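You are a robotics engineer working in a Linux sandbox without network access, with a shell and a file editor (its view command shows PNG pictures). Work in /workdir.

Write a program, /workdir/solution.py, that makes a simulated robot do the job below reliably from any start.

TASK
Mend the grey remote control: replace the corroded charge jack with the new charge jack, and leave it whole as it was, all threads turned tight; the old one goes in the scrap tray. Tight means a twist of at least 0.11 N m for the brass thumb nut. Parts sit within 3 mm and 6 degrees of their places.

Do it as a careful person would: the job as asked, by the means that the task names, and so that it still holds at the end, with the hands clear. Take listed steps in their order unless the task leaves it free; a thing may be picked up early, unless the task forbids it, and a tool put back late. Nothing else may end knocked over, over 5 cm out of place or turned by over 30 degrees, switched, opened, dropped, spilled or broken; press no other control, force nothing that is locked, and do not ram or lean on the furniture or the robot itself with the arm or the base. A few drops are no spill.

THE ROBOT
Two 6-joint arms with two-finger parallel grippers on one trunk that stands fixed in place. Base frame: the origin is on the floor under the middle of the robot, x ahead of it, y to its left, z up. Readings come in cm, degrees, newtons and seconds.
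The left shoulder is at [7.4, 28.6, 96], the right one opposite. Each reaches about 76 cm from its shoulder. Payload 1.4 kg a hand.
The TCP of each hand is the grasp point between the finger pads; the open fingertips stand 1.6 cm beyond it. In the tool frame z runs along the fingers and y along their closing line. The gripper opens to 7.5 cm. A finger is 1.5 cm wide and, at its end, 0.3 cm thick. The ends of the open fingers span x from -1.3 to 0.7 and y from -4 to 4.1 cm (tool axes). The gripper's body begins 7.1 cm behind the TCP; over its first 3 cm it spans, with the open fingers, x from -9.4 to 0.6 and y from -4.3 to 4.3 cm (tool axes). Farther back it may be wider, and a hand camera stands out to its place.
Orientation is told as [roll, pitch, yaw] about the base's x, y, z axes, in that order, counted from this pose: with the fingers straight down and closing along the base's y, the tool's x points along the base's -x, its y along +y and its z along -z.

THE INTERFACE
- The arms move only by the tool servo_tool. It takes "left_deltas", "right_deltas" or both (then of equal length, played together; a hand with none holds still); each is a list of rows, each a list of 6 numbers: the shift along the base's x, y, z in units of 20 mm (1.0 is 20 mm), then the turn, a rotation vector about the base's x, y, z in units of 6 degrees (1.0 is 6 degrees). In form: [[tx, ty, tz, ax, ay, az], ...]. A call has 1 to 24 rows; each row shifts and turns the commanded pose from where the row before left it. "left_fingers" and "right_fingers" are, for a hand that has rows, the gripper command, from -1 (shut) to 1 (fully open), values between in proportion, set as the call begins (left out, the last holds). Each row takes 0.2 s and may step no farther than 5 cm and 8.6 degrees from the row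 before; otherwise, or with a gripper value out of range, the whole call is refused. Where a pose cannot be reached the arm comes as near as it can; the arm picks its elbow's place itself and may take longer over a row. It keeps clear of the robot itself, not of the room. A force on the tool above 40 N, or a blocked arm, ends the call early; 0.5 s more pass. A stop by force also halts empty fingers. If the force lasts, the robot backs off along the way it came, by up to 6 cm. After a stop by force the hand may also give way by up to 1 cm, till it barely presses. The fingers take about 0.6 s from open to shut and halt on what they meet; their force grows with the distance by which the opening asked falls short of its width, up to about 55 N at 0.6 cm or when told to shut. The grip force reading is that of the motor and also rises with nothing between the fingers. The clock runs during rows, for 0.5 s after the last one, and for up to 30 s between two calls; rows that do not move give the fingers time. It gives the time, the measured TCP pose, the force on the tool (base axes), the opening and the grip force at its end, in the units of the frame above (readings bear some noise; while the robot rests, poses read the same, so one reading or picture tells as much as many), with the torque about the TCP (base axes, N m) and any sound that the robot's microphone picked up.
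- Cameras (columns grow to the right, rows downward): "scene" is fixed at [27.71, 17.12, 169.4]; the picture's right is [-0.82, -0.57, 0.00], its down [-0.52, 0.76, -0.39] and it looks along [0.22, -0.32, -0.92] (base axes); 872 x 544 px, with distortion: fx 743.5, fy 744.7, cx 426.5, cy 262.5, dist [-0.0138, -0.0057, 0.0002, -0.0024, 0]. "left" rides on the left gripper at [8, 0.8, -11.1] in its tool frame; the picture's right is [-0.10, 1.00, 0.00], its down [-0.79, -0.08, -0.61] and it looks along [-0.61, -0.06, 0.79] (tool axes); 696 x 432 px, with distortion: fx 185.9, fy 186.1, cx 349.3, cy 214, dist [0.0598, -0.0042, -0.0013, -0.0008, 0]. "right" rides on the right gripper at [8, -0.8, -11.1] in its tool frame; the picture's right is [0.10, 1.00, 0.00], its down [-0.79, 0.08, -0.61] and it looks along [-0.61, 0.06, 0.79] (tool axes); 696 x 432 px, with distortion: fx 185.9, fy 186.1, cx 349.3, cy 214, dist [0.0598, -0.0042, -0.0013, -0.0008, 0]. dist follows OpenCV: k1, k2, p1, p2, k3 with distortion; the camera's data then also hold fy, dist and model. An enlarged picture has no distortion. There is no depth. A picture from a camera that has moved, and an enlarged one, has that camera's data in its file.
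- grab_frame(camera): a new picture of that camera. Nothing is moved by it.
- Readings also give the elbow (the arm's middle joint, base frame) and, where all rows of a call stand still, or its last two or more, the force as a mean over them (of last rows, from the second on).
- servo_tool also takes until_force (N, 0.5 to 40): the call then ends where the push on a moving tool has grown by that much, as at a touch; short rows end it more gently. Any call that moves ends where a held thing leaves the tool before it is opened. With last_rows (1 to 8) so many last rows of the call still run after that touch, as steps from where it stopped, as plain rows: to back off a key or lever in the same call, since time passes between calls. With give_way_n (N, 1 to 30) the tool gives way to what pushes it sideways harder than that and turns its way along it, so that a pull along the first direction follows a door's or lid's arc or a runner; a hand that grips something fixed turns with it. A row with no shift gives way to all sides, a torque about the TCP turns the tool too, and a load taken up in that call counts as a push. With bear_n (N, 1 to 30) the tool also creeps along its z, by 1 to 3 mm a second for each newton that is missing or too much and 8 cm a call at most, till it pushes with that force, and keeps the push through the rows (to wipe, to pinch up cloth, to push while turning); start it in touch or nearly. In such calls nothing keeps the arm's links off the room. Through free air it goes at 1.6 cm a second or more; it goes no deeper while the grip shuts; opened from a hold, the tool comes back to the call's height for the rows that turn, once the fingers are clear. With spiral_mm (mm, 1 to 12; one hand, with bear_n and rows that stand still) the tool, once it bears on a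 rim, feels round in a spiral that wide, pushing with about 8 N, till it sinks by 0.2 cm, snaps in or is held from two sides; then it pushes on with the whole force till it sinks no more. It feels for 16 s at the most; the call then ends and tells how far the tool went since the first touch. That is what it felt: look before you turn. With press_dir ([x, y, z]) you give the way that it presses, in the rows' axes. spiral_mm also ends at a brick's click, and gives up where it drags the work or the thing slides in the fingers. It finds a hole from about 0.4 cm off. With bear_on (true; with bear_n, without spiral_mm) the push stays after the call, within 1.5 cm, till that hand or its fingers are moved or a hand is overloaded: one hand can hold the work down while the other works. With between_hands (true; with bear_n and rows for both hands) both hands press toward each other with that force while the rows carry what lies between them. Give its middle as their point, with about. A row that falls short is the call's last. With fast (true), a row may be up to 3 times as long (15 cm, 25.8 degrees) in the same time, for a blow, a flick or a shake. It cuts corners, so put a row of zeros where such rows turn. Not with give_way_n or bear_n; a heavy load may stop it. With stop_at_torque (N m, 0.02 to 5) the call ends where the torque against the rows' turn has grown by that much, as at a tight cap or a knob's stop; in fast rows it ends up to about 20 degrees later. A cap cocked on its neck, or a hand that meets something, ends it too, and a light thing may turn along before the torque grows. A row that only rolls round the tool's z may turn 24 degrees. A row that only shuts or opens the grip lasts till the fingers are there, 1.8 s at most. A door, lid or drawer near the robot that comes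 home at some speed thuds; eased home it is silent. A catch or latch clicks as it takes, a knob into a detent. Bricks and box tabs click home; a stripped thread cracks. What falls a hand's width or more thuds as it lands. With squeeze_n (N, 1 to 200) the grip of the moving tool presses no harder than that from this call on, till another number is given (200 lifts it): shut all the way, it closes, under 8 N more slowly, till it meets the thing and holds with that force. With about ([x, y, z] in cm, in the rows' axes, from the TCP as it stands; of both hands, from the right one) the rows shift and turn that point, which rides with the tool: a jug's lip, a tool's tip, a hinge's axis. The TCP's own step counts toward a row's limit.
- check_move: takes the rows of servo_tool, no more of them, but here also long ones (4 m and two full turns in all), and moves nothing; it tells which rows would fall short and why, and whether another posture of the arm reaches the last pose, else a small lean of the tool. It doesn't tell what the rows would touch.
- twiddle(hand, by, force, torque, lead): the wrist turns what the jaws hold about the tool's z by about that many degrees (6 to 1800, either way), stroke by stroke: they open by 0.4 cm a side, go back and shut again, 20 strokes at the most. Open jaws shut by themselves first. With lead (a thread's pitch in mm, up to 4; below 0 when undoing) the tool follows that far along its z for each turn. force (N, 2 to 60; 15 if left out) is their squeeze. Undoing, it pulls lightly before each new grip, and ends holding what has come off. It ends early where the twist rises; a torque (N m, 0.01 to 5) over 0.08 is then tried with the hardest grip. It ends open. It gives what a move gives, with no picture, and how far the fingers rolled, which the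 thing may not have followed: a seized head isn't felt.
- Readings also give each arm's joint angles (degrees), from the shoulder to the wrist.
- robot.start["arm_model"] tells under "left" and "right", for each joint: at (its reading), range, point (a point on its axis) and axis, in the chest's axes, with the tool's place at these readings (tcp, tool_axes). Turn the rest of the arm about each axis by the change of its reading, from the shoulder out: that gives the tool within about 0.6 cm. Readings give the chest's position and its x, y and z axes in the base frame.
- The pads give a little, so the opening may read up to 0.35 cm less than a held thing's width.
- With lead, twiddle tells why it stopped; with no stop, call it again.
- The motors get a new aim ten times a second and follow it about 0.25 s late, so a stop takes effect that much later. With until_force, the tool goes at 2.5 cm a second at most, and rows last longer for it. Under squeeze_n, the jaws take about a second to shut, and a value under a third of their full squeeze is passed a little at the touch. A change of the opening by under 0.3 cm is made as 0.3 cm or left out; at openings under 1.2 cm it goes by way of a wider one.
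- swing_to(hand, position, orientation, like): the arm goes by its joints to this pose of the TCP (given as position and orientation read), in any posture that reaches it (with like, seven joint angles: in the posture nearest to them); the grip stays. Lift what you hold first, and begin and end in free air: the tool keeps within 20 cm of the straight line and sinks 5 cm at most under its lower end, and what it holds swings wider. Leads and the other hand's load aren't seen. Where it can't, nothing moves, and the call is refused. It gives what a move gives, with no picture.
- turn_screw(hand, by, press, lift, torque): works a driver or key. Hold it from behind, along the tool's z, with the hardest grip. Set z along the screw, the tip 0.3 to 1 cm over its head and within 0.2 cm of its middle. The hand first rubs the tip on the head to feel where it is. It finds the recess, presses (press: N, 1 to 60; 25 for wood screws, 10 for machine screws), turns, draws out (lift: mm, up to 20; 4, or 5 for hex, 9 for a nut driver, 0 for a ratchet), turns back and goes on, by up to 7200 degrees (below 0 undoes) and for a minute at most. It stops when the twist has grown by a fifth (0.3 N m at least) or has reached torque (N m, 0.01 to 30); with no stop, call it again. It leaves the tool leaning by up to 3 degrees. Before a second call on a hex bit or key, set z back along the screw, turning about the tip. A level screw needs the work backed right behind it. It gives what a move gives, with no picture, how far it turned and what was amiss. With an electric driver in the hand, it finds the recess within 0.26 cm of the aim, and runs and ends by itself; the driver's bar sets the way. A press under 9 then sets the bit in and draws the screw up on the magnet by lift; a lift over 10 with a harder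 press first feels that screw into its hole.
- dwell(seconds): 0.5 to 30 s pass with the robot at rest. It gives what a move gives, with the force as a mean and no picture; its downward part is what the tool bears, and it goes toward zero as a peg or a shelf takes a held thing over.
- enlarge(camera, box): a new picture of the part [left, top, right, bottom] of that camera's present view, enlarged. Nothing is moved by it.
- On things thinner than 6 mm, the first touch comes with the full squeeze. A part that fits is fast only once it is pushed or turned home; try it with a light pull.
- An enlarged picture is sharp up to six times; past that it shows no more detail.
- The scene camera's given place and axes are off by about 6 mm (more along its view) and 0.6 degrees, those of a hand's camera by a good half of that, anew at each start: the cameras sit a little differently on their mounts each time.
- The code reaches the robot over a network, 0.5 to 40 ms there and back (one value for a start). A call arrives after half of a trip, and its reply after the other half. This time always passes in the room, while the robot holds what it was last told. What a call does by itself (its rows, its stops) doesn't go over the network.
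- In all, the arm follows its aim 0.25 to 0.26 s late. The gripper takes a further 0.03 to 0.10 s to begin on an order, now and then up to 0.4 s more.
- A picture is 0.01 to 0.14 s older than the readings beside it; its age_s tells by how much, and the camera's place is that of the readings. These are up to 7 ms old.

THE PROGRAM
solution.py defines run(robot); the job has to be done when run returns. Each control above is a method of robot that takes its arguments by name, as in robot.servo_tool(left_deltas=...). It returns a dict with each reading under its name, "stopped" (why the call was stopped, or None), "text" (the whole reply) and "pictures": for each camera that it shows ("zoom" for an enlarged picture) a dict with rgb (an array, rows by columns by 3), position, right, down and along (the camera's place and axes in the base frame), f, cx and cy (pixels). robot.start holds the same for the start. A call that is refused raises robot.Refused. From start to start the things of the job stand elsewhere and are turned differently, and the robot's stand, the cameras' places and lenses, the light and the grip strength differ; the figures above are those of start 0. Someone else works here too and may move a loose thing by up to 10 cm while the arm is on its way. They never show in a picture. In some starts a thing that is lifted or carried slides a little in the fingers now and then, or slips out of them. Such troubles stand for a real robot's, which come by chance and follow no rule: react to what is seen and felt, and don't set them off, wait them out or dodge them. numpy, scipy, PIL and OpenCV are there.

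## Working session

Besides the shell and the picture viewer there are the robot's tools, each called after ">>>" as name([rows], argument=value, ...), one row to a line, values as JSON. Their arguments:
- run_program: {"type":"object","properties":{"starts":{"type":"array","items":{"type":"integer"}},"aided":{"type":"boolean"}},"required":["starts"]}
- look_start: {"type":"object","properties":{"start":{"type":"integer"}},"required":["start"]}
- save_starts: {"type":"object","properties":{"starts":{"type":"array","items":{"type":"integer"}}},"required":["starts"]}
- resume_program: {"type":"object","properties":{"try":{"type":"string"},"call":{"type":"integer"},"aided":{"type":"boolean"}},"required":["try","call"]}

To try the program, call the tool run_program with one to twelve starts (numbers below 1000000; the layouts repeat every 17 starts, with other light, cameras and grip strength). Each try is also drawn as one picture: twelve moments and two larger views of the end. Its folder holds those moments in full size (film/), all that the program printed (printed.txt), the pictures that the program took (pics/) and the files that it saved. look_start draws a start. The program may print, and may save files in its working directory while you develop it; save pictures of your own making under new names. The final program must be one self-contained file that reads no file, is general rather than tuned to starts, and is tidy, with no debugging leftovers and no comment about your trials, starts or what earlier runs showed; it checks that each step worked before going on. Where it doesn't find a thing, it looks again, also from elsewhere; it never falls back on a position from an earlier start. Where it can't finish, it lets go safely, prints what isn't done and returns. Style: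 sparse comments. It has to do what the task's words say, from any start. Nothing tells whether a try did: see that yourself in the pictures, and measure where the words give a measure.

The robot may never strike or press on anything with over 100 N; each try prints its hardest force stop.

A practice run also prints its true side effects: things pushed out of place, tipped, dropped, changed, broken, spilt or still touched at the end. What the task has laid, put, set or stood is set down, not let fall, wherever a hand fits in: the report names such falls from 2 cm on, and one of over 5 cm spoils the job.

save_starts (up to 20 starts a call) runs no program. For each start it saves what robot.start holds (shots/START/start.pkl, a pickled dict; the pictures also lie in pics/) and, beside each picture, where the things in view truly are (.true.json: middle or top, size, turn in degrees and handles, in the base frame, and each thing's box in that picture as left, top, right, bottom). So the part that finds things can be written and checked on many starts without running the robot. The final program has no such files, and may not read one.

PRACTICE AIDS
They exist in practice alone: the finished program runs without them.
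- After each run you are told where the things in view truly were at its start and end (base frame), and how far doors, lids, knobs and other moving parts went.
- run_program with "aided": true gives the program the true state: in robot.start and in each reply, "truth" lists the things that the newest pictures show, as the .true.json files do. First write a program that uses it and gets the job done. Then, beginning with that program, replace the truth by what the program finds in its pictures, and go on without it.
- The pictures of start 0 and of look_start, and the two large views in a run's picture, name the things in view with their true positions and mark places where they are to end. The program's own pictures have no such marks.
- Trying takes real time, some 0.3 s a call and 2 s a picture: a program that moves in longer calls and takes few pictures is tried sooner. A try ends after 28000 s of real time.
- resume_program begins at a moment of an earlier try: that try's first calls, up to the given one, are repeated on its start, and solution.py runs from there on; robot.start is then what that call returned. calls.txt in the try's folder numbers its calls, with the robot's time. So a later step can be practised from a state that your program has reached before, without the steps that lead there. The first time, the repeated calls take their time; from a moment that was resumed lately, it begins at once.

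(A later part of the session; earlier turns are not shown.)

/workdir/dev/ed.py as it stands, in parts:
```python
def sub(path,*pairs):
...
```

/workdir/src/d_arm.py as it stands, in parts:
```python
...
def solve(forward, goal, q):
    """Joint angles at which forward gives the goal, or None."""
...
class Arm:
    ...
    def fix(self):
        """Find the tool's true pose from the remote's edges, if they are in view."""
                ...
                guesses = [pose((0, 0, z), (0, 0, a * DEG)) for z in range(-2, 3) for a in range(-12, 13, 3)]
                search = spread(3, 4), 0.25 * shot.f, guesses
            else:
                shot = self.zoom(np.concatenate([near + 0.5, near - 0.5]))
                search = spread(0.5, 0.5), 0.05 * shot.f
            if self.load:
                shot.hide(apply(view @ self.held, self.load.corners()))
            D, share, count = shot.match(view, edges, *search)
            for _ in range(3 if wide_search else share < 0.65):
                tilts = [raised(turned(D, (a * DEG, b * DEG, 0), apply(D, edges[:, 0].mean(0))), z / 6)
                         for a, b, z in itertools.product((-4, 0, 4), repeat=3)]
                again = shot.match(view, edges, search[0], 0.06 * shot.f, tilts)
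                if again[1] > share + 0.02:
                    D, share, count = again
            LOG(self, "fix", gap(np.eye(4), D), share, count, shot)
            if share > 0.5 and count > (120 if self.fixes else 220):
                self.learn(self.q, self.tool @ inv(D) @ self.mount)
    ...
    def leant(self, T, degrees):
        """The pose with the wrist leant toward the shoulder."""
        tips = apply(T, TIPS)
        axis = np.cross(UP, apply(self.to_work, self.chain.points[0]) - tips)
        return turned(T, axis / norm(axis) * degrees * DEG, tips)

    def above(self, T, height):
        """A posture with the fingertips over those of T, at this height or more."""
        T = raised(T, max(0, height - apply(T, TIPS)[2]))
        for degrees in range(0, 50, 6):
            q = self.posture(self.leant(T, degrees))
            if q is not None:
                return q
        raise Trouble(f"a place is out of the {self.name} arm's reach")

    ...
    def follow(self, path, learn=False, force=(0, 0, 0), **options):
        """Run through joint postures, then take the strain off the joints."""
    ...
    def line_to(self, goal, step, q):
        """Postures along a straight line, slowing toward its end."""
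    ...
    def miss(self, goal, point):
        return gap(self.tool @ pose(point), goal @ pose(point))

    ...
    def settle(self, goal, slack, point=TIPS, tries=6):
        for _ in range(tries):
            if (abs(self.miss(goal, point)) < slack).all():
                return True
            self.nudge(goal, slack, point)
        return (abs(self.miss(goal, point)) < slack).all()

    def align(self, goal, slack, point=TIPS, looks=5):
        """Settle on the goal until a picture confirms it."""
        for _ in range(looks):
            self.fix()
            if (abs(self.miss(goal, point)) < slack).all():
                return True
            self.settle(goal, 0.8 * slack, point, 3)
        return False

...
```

```bash
cd /workdir && cat solution.py; echo ------; cat dev/drv.sh; echo ------; cat dev/lib.py; echo -----; cat dev/devtools.py; echo ----; cat dev/ed.py; echo ----; cat dev/build.py; echo ---; cat dev/show.py; ls dev runs | head -120
```

```text
import sys; sys.path.insert(0,'/workdir/dev')
from lib import *
def run(robot):
    robot=Counted(robot,248); job,_=load_job(robot,'/workdir/runs/041_start7/job248.pkl'); arm=job.left; jack=job.new
    job.take(jack)
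    over = lambda z: jack.seat @ pose((0.2, -0.4, z)) @ inv(arm.held)
    job.use(arm).travel(over(3.8)); arm.fix(); job.check_load(arm); arm.go(over(3.1),.4); arm.align(over(3.1), slack(0.25, 0.2, 0.35, 3), arm.held[:3, 3], looks=3)
    for k in range(8):
        n=robot.n; r=job.slide_into_seat(arm,jack); print(r,robot.n-n,TRUTH(arm,jack))
        if r: arm.go(raised(arm.tool,.8),.4)
------
#!/bin/bash
# drv.sh "args of dev_run"
cat > /workdir/solution.py <<EOT
import sys; sys.path.insert(0,'/workdir/dev')
from lib import *
def run(robot): dev_run(robot,$1)
EOT
------
import glob
for _f in sorted(glob.glob('/workdir/src/*.py'))+['/workdir/dev/devtools.py']:
    exec(compile(open(_f).read(),_f,'exec'))
-----
# development-only helpers, exec'd after the src files
import pickle, time
np.set_printoptions(precision=2, suppress=True, linewidth=220)
class Counted:
    def __init__(s,robot,n=0): s.r=robot; s.n=n; s.start=robot.start; s.Refused=robot.Refused; s.truth={}; s.see(robot.start)
    def see(s,r):
        for t in r.get('truth') or []:
            if 'centre' in t: s.truth[t['name']]=t
    def __getattr__(s,k):
        f=getattr(s.r,k)
        def g(**kw):
            s.n+=1; r=f(**kw); s.see(r); return r
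        return g
def LOG(arm,tag,*a):
    out=[]
    if tag=='DATA':
        T,J=arm.chain.forward(arm.q)
        pickle.dump(dict(n=getattr(arm.robot,'n',0),h=arm.name,a=a,q=arm.q,T=T,J=J,w=arm.width,sq=arm.squeeze,F=arm.force,M=arm.torque),DATAF); DATAF.flush(); return
    for i,v in enumerate(a):
        if isinstance(v,Shot): keep_shot(arm,v,tag); continue
        if i==0 and isinstance(v,np.ndarray) and v.shape==(6,): v=v/spread(1,1)
        if isinstance(v,np.ndarray) and v.shape==(4,4): v=np.r_[v[:3,3],Rotation.from_matrix(v[:3,:3]).as_euler('xyz',degrees=True)]
        out.append('['+' '.join('%.2f'%x for x in v.ravel())+']' if isinstance(v,np.ndarray) else '%.2f'%v if isinstance(v,float) else str(v))
    print(getattr(arm.robot,'n',''),arm.name[0],tag,*out,file=LOGF,flush=True)
LOGF=open('log.txt','a'); DATAF=open('data.pkl','ab')
def save_state(robot,*arms,**extra):
    d=dict(arms={a.name:{k:(v.__dict__ if k in('chain','wide') else v) for k,v in a.__dict__.items() if k not in('robot','reply','load')} for a in arms},extra=extra)
    pickle.dump(d,open(f'state{robot.n}.pkl','wb')); print('state',robot.n)
def load_state(robot,path):
    d=pickle.load(open(path,'rb')); out=[]
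    for n,s in d['arms'].items():
        a=Arm.__new__(Arm); a.__dict__.update(s); a.robot=robot; a.load=None
        for k,c in (('chain',Chain),('wide',Shot)): o=c.__new__(c); o.__dict__.update(s[k]); setattr(a,k,o)
        a.aim=None; a.chain.neutral=np.array([25,35,80,60,90,0])*DEG; out.append(a)
    r=robot.dwell(seconds=0.5)
    for a in out: a.note(r)
    return (*out,d['extra'])
KEPT=[]
def keep(arm,shot,tag=''):
    KEPT.append(dict(n=arm.robot.n,tag=tag,h=arm.name,pic=dict(rgb=shot.rgb.astype(np.uint8),f=shot.f,cx=shot.centre[0],cy=shot.centre[1],free=shot.clear>0),tool=arm.tool,mount=arm.mount,w=arm.width))
    pickle.dump(KEPT,open('kept.pkl','wb'))
def snap(arm,pts,tag=''): keep(arm,arm.zoom(apply(inv(arm.tool),pts)),tag)
def brief(r): return ' | '.join(l for l in r['text'].split('\n') if not any(k in l for k in ('elbow','chest','joint angles','position','orientation')))
NAMES={'thumb nut':'brass thumb nut','pack clamp':'red pack clamp','battery pack':'yellow battery pack','corroded jack':'corroded charge jack','new jack':'new charge jack','scrap tray':'scrap tray'}
def TRUTH(arm,part):
    T=arm.robot.truth; t=T.get(NAMES[part.name]); r=T.get('grey remote control')
    if not t or not r: return ''
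    W=flat(*r['centre'][:2],75.2,r['yaw']+90)@pose((-6,-4.17,0))
    P=inv(W)@flat(*t['centre'],t['yaw']+90)@pose(-part.box.mean(0))
    return 'T(%.2f %.2f %.2f y%.0f t%d)'%(*P[:3,3],yaw_of(P),t['tilt'])
def save_job(job,index):
    rb=job.robot; job.robot=None
    for a in job.arms: a.robot=None; a.reply=None
    pickle.dump((job,index),open(f'job{rb.n}.pkl','wb'))
    job.robot=rb
    for a in job.arms: a.robot=rb
def load_job(robot,path):
    job,index=pickle.load(open(path,'rb')); job.robot=robot; r=robot.dwell(seconds=0.5)
    for a in job.arms: a.robot=robot; a.note(r)
    for p,n in zip(job.parts,make_parts()): p.__dict__.update(dict(n.__dict__,pose=p.pose))
    return job,index
def dev_run(robot,resume=None,stop=99,attempts=4,skip=()):
    import traceback,os
    robot=Counted(robot,int(resume.split('job')[-1][:-4]) if resume else 0); t0=time.time()
    job,first=load_job(robot,'/workdir/runs/'+resume) if resume else (Repair(robot),0)
    out=[]
    try:
        for i,(title,step) in enumerate(job.steps()):
            if i<first or i>stop or i in skip: continue
            save_job(job,i); print('=====',i,title,robot.n,file=LOGF); out.append(f'{i}@{robot.n}')
            for k in range(attempts):
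                try:
                    if k: job.recover()
                    step(); break
                except Trouble as e: out.append(f'[{robot.n} {e}]'); print('TROUBLE',e,file=LOGF); save_job(job,i)
            else: out.append('GAVE UP'); break
    except Exception: out.append(traceback.format_exc()[-900:])
    print(*out,'real %.0fs'%(time.time()-t0))

def keep_shot(arm,s,tag):
    d=dict(jpg=cv2.imencode('.jpg',s.rgb.astype(np.uint8),[1,95,cv2.IMWRITE_JPEG_SAMPLING_FACTOR,cv2.IMWRITE_JPEG_SAMPLING_FACTOR_444])[1],clear=cv2.imencode('.png',s.clear)[1],f=s.f,centre=s.centre,tool=arm.tool,mount=arm.mount,w=arm.width,held=arm.held,tag=tag,n=arm.robot.n,h=arm.name,last=getattr(s,'last',None))
    pickle.dump(d,SHOTF); SHOTF.flush()
SHOTF=open('shots.pkl','ab')
_match=Shot.match
def _m(s,view,edges,*a,**k):
    r=_match(s,view,edges,*a,**k); s.last=dict(view=view,edges=edges.astype(np.float32) if len(edges)!=len(REMOTE_EDGES) else None,a=a,r=r,uv=s.visible(carried(view@r[0],edges))[1].astype(np.float32)); return r
Shot.match=_m
----
def sub(path,*pairs):
    p='/workdir/src/'+path if '/' not in path else path; s=open(p).read()
    for a,b in zip(pairs[::2],pairs[1::2]):
        if isinstance(a,tuple):
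            i=s.index(a[0]); j=s.index(a[1],i+1) if a[1] else len(s); s=s[:i]+b+s[j:]
        else:
            assert s.count(a)==1,(s.count(a),a); s=s.replace(a,b)
    open(p,'w').write(s)
----
import glob,re
out=[]
for f in sorted(glob.glob('/workdir/src/*.py')):
    for l in open(f).read().rstrip('\n').split('\n'):
        if l.strip().startswith('LOG(') or l.rstrip().endswith('# LOG'): continue
        out.append(l)
    out+=['','']
s=re.sub(r'\n{4,}','\n\n\n','\n'.join(out).rstrip('\n')+'\n')
assert 'LOG' not in s and 'TRUTH' not in s
compile(s,'solution.py','exec')
open('/workdir/solution.py','w').write(s); print(len(s.split('\n')),'lines; longest',max(map(len,s.split('\n'))))
---
# show.py RUN selector(python expr on n,tag,h) cols scale
import sys,glob; sys.path.insert(0,'/workdir/dev')
from mfit import *
def shots(run):
    f=open(glob.glob(f'/workdir/runs/{run}*/shots.pkl')[0],'rb')
    while True:
        try: yield pickle.load(f)
        except Exception: return
def toshot(d):
    s=Shot(dict(rgb=cv2.imdecode(d['jpg'],1),f=d['f'],cx=d['centre'][0],cy=d['centre'][1],position=(0,0,0),right=(1,0,0),down=(0,1,0),along=(0,0,1))); s.clear=cv2.imdecode(d['clear'],0); s.view=inv(d['tool']@d['mount']); return s
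def draw(d,marks=True):
    im=np.ascontiguousarray((255*(cv2.imdecode(d['jpg'],1)/255)**.75).astype(np.uint8)[...,::-1])
    if d['last'] and marks:
        for u in d['last']['uv']: cv2.circle(im,(int(round(u[0])),int(round(u[1]))),1,(0,255,0),-1)
    cv2.putText(im,'%d %s %s %s'%(d['n'],d['h'][0],d['tag'],'%.2f'%d['last']['r'][1] if d['last'] else ''),(4,22),0,.8,(0,255,255),2); return im
if __name__=='__main__':
    D=[d for r in sys.argv[1].split(',') for d in shots(r) if eval(sys.argv[2],dict(d,share=d['last']['r'][1] if d['last'] else 0))]; print(len(D),[d['n'] for d in D])
    sheet([draw(d) for d in D[:24]],int(sys.argv[3]),sc=float(sys.argv[4]))
dev:
__pycache__
an1.py
an2.py
base.py
build.py
collect1.py
collect2.py
devtools.py
drv.sh
eba.py
ed.py
fing.py
fing2.py
fit1.py
fit2.py
kcal.py
lag2.py
lagdata.py
lib.py
mfit.py
mount2.pkl
ortho.py
partshots.py
plot.py
sfm.pkl
sfm.py
show.py
showkept.py
sighterr.py
spottest.py
tw.sh
views0.pkl
views1.pkl
views2.pkl

runs:
002_start4
003_start2
004_start2
005_start2
006_start2
007_start7
008_start2
008_start3
009_start2
010_start2
011_start2
012_start2
013_start2
014_start2
015_start2
016_start2
017_start2
018_start2
019_start2
020_start2
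021_start2
022_start2
023_start2
024_start2
025_start2
026_start2
027_start2
028_start2
029_start2
030_start2
031_start0
031_start1
031_start5
032_start5
033_start5
034_start5
035_start5
036_start0
037_start0
038_start0
039_start0
040_start0
041_start10
041_start11
041_start12
041_start15
041_start3
041_start4
041_start6
041_start7
041_start8
041_start9
043_start7
```

```bash
cd /workdir && sed -i 's/range(3 if wide_search else share < 0.65)/range(3 if wide_search else int(share < 0.65))/' src/d_arm.py && grep -n "int(share" src/d_arm.py
```

```text
162:            for _ in range(3 if wide_search else int(share < 0.65)):
```

>>> resume_program(try="041_start7", call=248, aided=true)

```text
start 7: the program crashed; ended at 477 s after 43 calls; force stops 0; side effects: mend jack is still touched; picture: runs/044_start7/film.png
truly, at the start (base frame, cm): yellow battery pack middle [41.9, -12.1, 81.5], turned -90.0 degrees; red pack clamp middle [41.9, -18.3, 82.4], turned -90.0 degrees; new charge jack middle [44.1, -1.1, 75.9], turned 178.0 degrees; brass thumb nut middle [41.9, -20.4, 83.2], turned -90.0 degrees; corroded charge jack middle [41.9, -8.1, 79.2], turned -90.0 degrees; scrap tray top [52.0, 3.3, 75.6], turned -90.0 degrees; grey remote control middle [47.9, -16.2, 79.4], turned -90.0 degrees; repair board middle [47.5, -18.2, 76.2], turned -90.0 degrees; scrap tray middle [52.0, 3.3, 76.1], turned -90.0 degrees
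truly, at the end (base frame, cm): yellow battery pack middle [35.2, 3.4, 76.6], turned -90.0 degrees; red pack clamp middle [45.1, -36.3, 76.1], turned -90.0 degrees; new charge jack middle [42.2, -8.4, 82.8], turned -90.0 degrees; brass thumb nut middle [38.0, -36.3, 75.9], turned -12.0 degrees; corroded charge jack middle [52.0, 2.7, 76.3], turned -70.0 degrees; scrap tray top [52.0, 3.3, 75.6], turned -90.0 degrees; grey remote control middle [47.8, -16.2, 79.4], turned -90.0 degrees; repair board middle [47.5, -18.2, 76.2], turned -90.0 degrees; scrap tray middle [52.0, 3.3, 76.1], turned -90.0 degrees; repair leaflet middle [75.4, -14.6, 87.3], turned -90.0 degrees; red tape gun middle [67.4, 20.9, 76.9], turned 2.0 degrees
truly, parts that move: brown carton right bottom flap turns from 90 (shut) to 0 (open) degrees: -0 at the start, -0 to -0 on the way, -0 at the end; brown carton right wall turns from 90 (shut) to 0 (open) degrees: 2 at the start, 2 to 2 on the way, 2 at the end; brown carton back bottom flap turns from 90 (shut) to 0 (open) degrees: 0 at the start, 0 to 0 on the way, 0 at the end; brown carton back wall turns from 90 (shut) to 0 (open) degrees: 178 at the start, 178 to 178 on the way, 178 at the end; brown carton back top flap turns from 90 (shut) to 0 (open) degrees: 0 at the start, 0 to 0 on the way, 0 at the end
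Traceback (most recent call last):
  File "solution.py", line 7, in run
    job.use(arm).travel(over(3.8)); arm.fix(); job.check_load(arm); arm.go(over(3.1),.4); arm.align(over(3.1), slack(0.25, 0.2, 0.35, 3), arm.held[:3, 3], looks=3)
                                                                    ~~~~~~^^^^^^^^^^^^^^
  File "/workdir/src/d_arm.py", line 287, in go
    self.follow(self.line_to(goal, step, self.q), **options)
                ~~~~~~~~~~~~^^^^^^^^^^^^^^^^^^^^
  File "/workdir/src/d_arm.py", line 282, in line_to
    raise Trouble(f"a place is out of the {self.name} arm's reach")
lib.Trouble: a place is out of the left arm's reach
```

```bash
cd /workdir && tail -32 runs/044_start7/log.txt | cut -c1-220; grep -n "=====" runs/041_start7/log.txt; awk '$1>=280 && $1<=300' runs/041_start7/log.txt | cut -c1-200
```

```text
258 l nudge [-0.09 -0.14 0.03 -0.50 0.33 0.36] [0.00 0.17 0.00 0.00 -0.54 0.00] [-0.04 0.16 0.11 -0.10 -0.13 -0.06]
259 l nudge [-0.03 -0.05 0.03 -0.22 0.11 0.39] [0.00 0.00 0.00 0.00 -0.51 0.00] [-0.02 0.01 -0.02 -0.01 -0.36 0.00]
260 l grip 2.10 31.20 
261 l go [0.10 -0.10 0.16 -0.43 -0.46 0.02] 
262 l load [-0.00 0.05 0.01 0.11 -1.13 -0.03] 0.83 50 [2.05 19.46 1.12 -1.04 -1.04 -92.07] T(2.20 19.47 1.30 y-92 t1)
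262 l park new jack [0.00 22.00 0.00 0.00 0.00 0.00]
263 l anchor [-0.02 0.01 -0.02 -0.00 0.00 0.00] 
265 l travel [-0.12 -0.04 -0.01 -0.06 0.06 -0.01] 
266 l load [0.01 -0.00 -0.01 0.08 0.19 -0.08] 0.90 56 [0.10 22.04 2.02 -0.03 0.13 0.08] T(0.30 21.97 2.20 y-0 t1)
267 l fix [0.26 0.04 0.19 -0.37 0.22 -0.05] 0.55 171
268 l nudge [0.07 -0.16 -0.08 0.08 -0.82 0.02] [0.00 0.32 0.00 0.37 -0.46 0.19] [-0.06 0.19 0.06 0.75 -0.51 0.08]
269 l go [0.04 -0.08 -0.62 -0.11 -0.21 0.11] 
271 l grip 3.21 0.10 
272 l go [-0.02 -0.07 -0.07 0.00 -0.10 -0.00] 
273 l sight new jack [-0.02 22.18 0.07 -0.09 -0.03 0.00] 0.79 1.00 T(0.00 22.07 0.00 y-0 t0)
273 l choose 0.00 3.34 [-0.02 22.33 2.35 0.03 -11.09 -90.00]
274 l anchor [0.00 0.00 -0.01 0.00 -0.00 0.00] 
276 l travel [0.12 0.03 0.15 0.19 -0.09 0.11] 
277 l sight new jack [-0.09 22.15 0.07 -0.68 0.21 -0.23] 0.76 1.00 T(0.00 22.07 0.00 y-0 t0)
278 l go [-0.08 -0.04 0.04 -0.08 0.21 0.04] 
279 l sight new jack [-0.04 22.18 0.09 -0.96 0.43 -0.37] 0.89 1.00 T(0.00 22.07 0.00 y-0 t0)
280 l go [-0.13 -0.03 -0.09 0.05 0.11 0.03] 
281 l sight new jack [-0.06 21.94 -0.09 -1.45 0.40 -0.24] 0.87 1.00 T(0.00 22.07 0.00 y-0 t0)
282 l nudge [0.23 -0.22 0.31 -0.37 -0.99 0.30] [0.00 0.35 0.00 -0.39 -0.91 0.00] [0.05 0.79 -0.04 0.03 -0.74 0.02]
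283 l nudge [0.07 -0.02 0.06 0.04 -0.52 0.17] [0.00 -0.41 0.00 -0.41 0.00 0.31] [0.06 -0.35 0.02 -0.33 0.02 0.19]
284 l grip 1.41 31.70 
285 l go [0.07 -0.04 -0.04 -0.21 -0.28 -0.02] 
286 l load [-0.06 -0.00 -0.02 -0.16 -1.49 0.10] 0.93 57 [-0.21 21.94 1.46 -2.73 1.02 -0.45] T(-0.20 22.17 1.50 y-0 t0)
287 l anchor [-0.02 0.00 -0.02 0.00 -0.00 -0.00] 
289 l travel [0.03 -0.06 0.14 4.97 3.94 0.04] 
290 l fix [-0.09 -0.05 -0.15 0.14 -0.12 -0.03] 0.70 238
291 l load [0.02 0.00 -0.01 -0.07 0.63 0.06] 0.92 56 [0.39 11.80 6.82 -4.23 -4.17 0.09] T(0.40 11.97 6.90 y-0 t5)
1:===== 0 find the remote control 0
23:===== 1 take the thumb nut off 24
109:===== 2 lift the pack clamp off 135
130:===== 3 lift the battery pack out 157
172:===== 4 put the corroded jack in the scrap tray 201
217:===== 5 fit the new jack 248
502:===== 6 put the battery pack back 545
548:===== 7 put the pack clamp back 590
581:===== 8 screw the thumb nut tight 623
813:===== 9 take the hands away 906
280 l sight new jack [0.06 22.25 0.13 -0.56 0.66 -0.59] 0.87 1.00 T(0.10 22.07 0.00 y-0 t0)
281 l go [0.21 -0.25 0.29 -0.31 -0.47 0.07] 
282 l nudge [0.19 -0.11 0.14 0.19 -0.50 0.04] [0.00 -0.40 0.00 -0.42 -0.16 0.00] [-0.05 -0.21 0.00 -0.10 -0.40 0.03]
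283 l nudge [-0.10 0.10 -0.08 0.63 0.26 0.06] [0.00 -0.19 0.00 -0.33 0.13 0.00] [0.03 -0.28 -0.01 -0.57 0.15 0.00]
284 l sight new jack [0.05 22.14 0.10 -0.83 1.00 -0.54] 0.88 1.00 T(0.10 22.07 0.00 y-0 t0)
285 l nudge [0.01 -0.08 0.12 0.12 0.35 -0.31] [0.00 0.14 0.00 0.00 -0.17 0.41] [0.02 0.26 0.07 -0.05 0.07 0.45]
286 l nudge [-0.11 -0.00 -0.17 0.44 0.62 -0.29] [0.00 -0.15 0.00 0.00 -0.18 0.00] [-0.04 -0.39 0.01 -0.02 -0.07 -0.06]
287 l nudge [0.04 -0.06 0.19 0.11 0.15 -0.27] [0.00 0.23 0.00 0.00 -0.22 0.00] [0.04 0.58 -0.18 0.16 -0.05 0.03]
288 l nudge [-0.06 -0.02 -0.00 0.41 0.34 -0.53] [0.00 -0.25 0.00 0.00 0.00 0.19] [-0.08 -0.31 0.11 -0.16 -0.08 0.19]
289 l grip 1.41 31.80 
290 l go [0.19 -0.14 0.21 -0.41 -0.27 0.09] 
291 l load [-0.02 0.01 0.10 0.09 -1.05 0.07] 0.84 51 [-0.09 22.24 1.29 -1.47 1.01 -0.18] T(-0.10 22.27 1.20 y-0 t1)
292 l anchor [-0.03 -0.03 -0.01 -0.00 -0.00 0.00] 
294 l travel [0.06 -0.16 0.15 4.63 3.79 0.10] 
295 l fix [-0.08 -0.06 -0.11 0.39 -0.11 -0.02] 0.68 236
296 l load [-0.17 -0.01 0.24 -0.10 -0.87 0.05] 0.89 54 [0.39 11.63 6.67 -5.39 -4.28 0.10] T(0.30 11.87 6.80 y-0 t5)
297 l fix [-0.00 -0.00 0.00 -0.00 -0.00 -0.01] 0.69 238
298 l nudge [0.20 -0.31 0.19 1.42 1.11 0.08] [0.23 7.53 -13.79 11.19 0.38 0.28] [0.11 8.01 -14.40 11.46 0.22 0.10]
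299 l nudge [-0.07 -0.16 -0.33 1.20 0.94 -0.27] [0.00 3.35 -6.93 4.15 0.00 0.13] [-0.11 2.94 -6.94 4.26 0.05 0.23]
300 l nudge [-0.03 0.06 0.21 1.10 0.84 -0.05] [0.22 0.41 0.00 -0.28 0.10 0.00] [0.18 1.13 -1.01 0.02 -0.01 -0.04]
```

```bash
cd /workdir && python - <<'E'
import sys; sys.path.insert(0,'dev')
from ed import sub
sub('d_arm.py',
'''    def above(self, T, height):''',
'''    def nearest(self, goal):
        """The goal, leant a little if the arm would have to stretch for it."""
        for degrees in range(15):
            q = solve(self.true, self.leant(goal, degrees), self.q)
            if q is not None and q[2] > self.chain.low[2] - 2 * DEG:
                return self.leant(goal, degrees)
        return goal

    def above(self, T, height):''',
'''        self.follow(self.line_to(goal, step, self.q), **options)''',
'''        self.follow(self.line_to(self.nearest(goal), step, self.q), **options)''',
'''        for _ in range(looks):
            self.fix()
            if (abs(self.miss(goal, point)) < slack).all():
                return True
            self.settle(goal, 0.8 * slack, point, 3)''',
'''        goal = self.nearest(goal)
        for _ in range(looks):
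            self.fix()
            if (abs(self.miss(goal, point)) < slack).all():
                return True
            self.settle(goal, 0.8 * slack, point, 3)''')
E
```

```text
(no output)
```

>>> resume_program(try="041_start7", call=248, aided=true)

```text
start 7: the program ran to its end; ended at 628 s after 172 calls; force stops 0; side effects: mend jack is still touched; picture: runs/045_start7/film.png
truly, at the start (base frame, cm): yellow battery pack middle [41.9, -12.1, 81.5], turned -90.0 degrees; red pack clamp middle [41.9, -18.3, 82.4], turned -90.0 degrees; new charge jack middle [44.1, -1.1, 75.9], turned 178.0 degrees; brass thumb nut middle [41.9, -20.4, 83.2], turned -90.0 degrees; corroded charge jack middle [41.9, -8.1, 79.2], turned -90.0 degrees; scrap tray top [52.0, 3.3, 75.6], turned -90.0 degrees; grey remote control middle [47.9, -16.2, 79.4], turned -90.0 degrees; repair board middle [47.5, -18.2, 76.2], turned -90.0 degrees; scrap tray middle [52.0, 3.3, 76.1], turned -90.0 degrees
truly, at the end (base frame, cm): yellow battery pack middle [35.2, 3.4, 76.6], turned -90.0 degrees; red pack clamp middle [45.1, -36.2, 76.1], turned -90.0 degrees; new charge jack middle [42.0, -7.9, 79.9], turned -90.0 degrees; brass thumb nut middle [38.0, -36.3, 75.9], turned -12.0 degrees; corroded charge jack middle [52.0, 2.7, 76.3], turned -70.0 degrees; scrap tray top [52.0, 3.3, 75.6], turned -90.0 degrees; grey remote control middle [47.9, -16.0, 79.4], turned -90.0 degrees; repair board middle [47.5, -18.2, 76.2], turned -90.0 degrees; scrap tray middle [52.0, 3.3, 76.1], turned -90.0 degrees; repair leaflet middle [75.4, -14.6, 87.3], turned -90.0 degrees; red tape gun middle [67.4, 20.9, 76.9], turned 2.0 degrees
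truly, parts that move: brown carton right bottom flap turns from 90 (shut) to 0 (open) degrees: -0 at the start, -0 to -0 on the way, -0 at the end; brown carton right wall turns from 90 (shut) to 0 (open) degrees: 2 at the start, 2 to 2 on the way, 2 at the end; brown carton back bottom flap turns from 90 (shut) to 0 (open) degrees: 0 at the start, 0 to 0 on the way, 0 at the end; brown carton back wall turns from 90 (shut) to 0 (open) degrees: 178 at the start, 178 to 178 on the way, 178 at the end; brown carton back top flap turns from 90 (shut) to 0 (open) degrees: 0 at the start, 0 to 0 on the way, 0 at the end
True 13 T(0.00 12.37 3.40 y-0 t2)
True 15 T(0.00 12.27 3.50 y-0 t2)
True 12 T(0.00 12.27 3.40 y-0 t1)
True 13 T(0.10 12.37 3.40 y-0 t1)
True 17 T(0.10 12.37 3.40 y-0 t1)
True 17 T(0.10 12.27 3.40 y-0 t1)
True 17 T(0.10 12.27 3.40 y-0 t0)
True 14 T(0.10 12.27 3.40 y-0 t1)
```

```bash
cd /workdir && dev/drv.sh "attempts=4"
```

```text
(no output)
```

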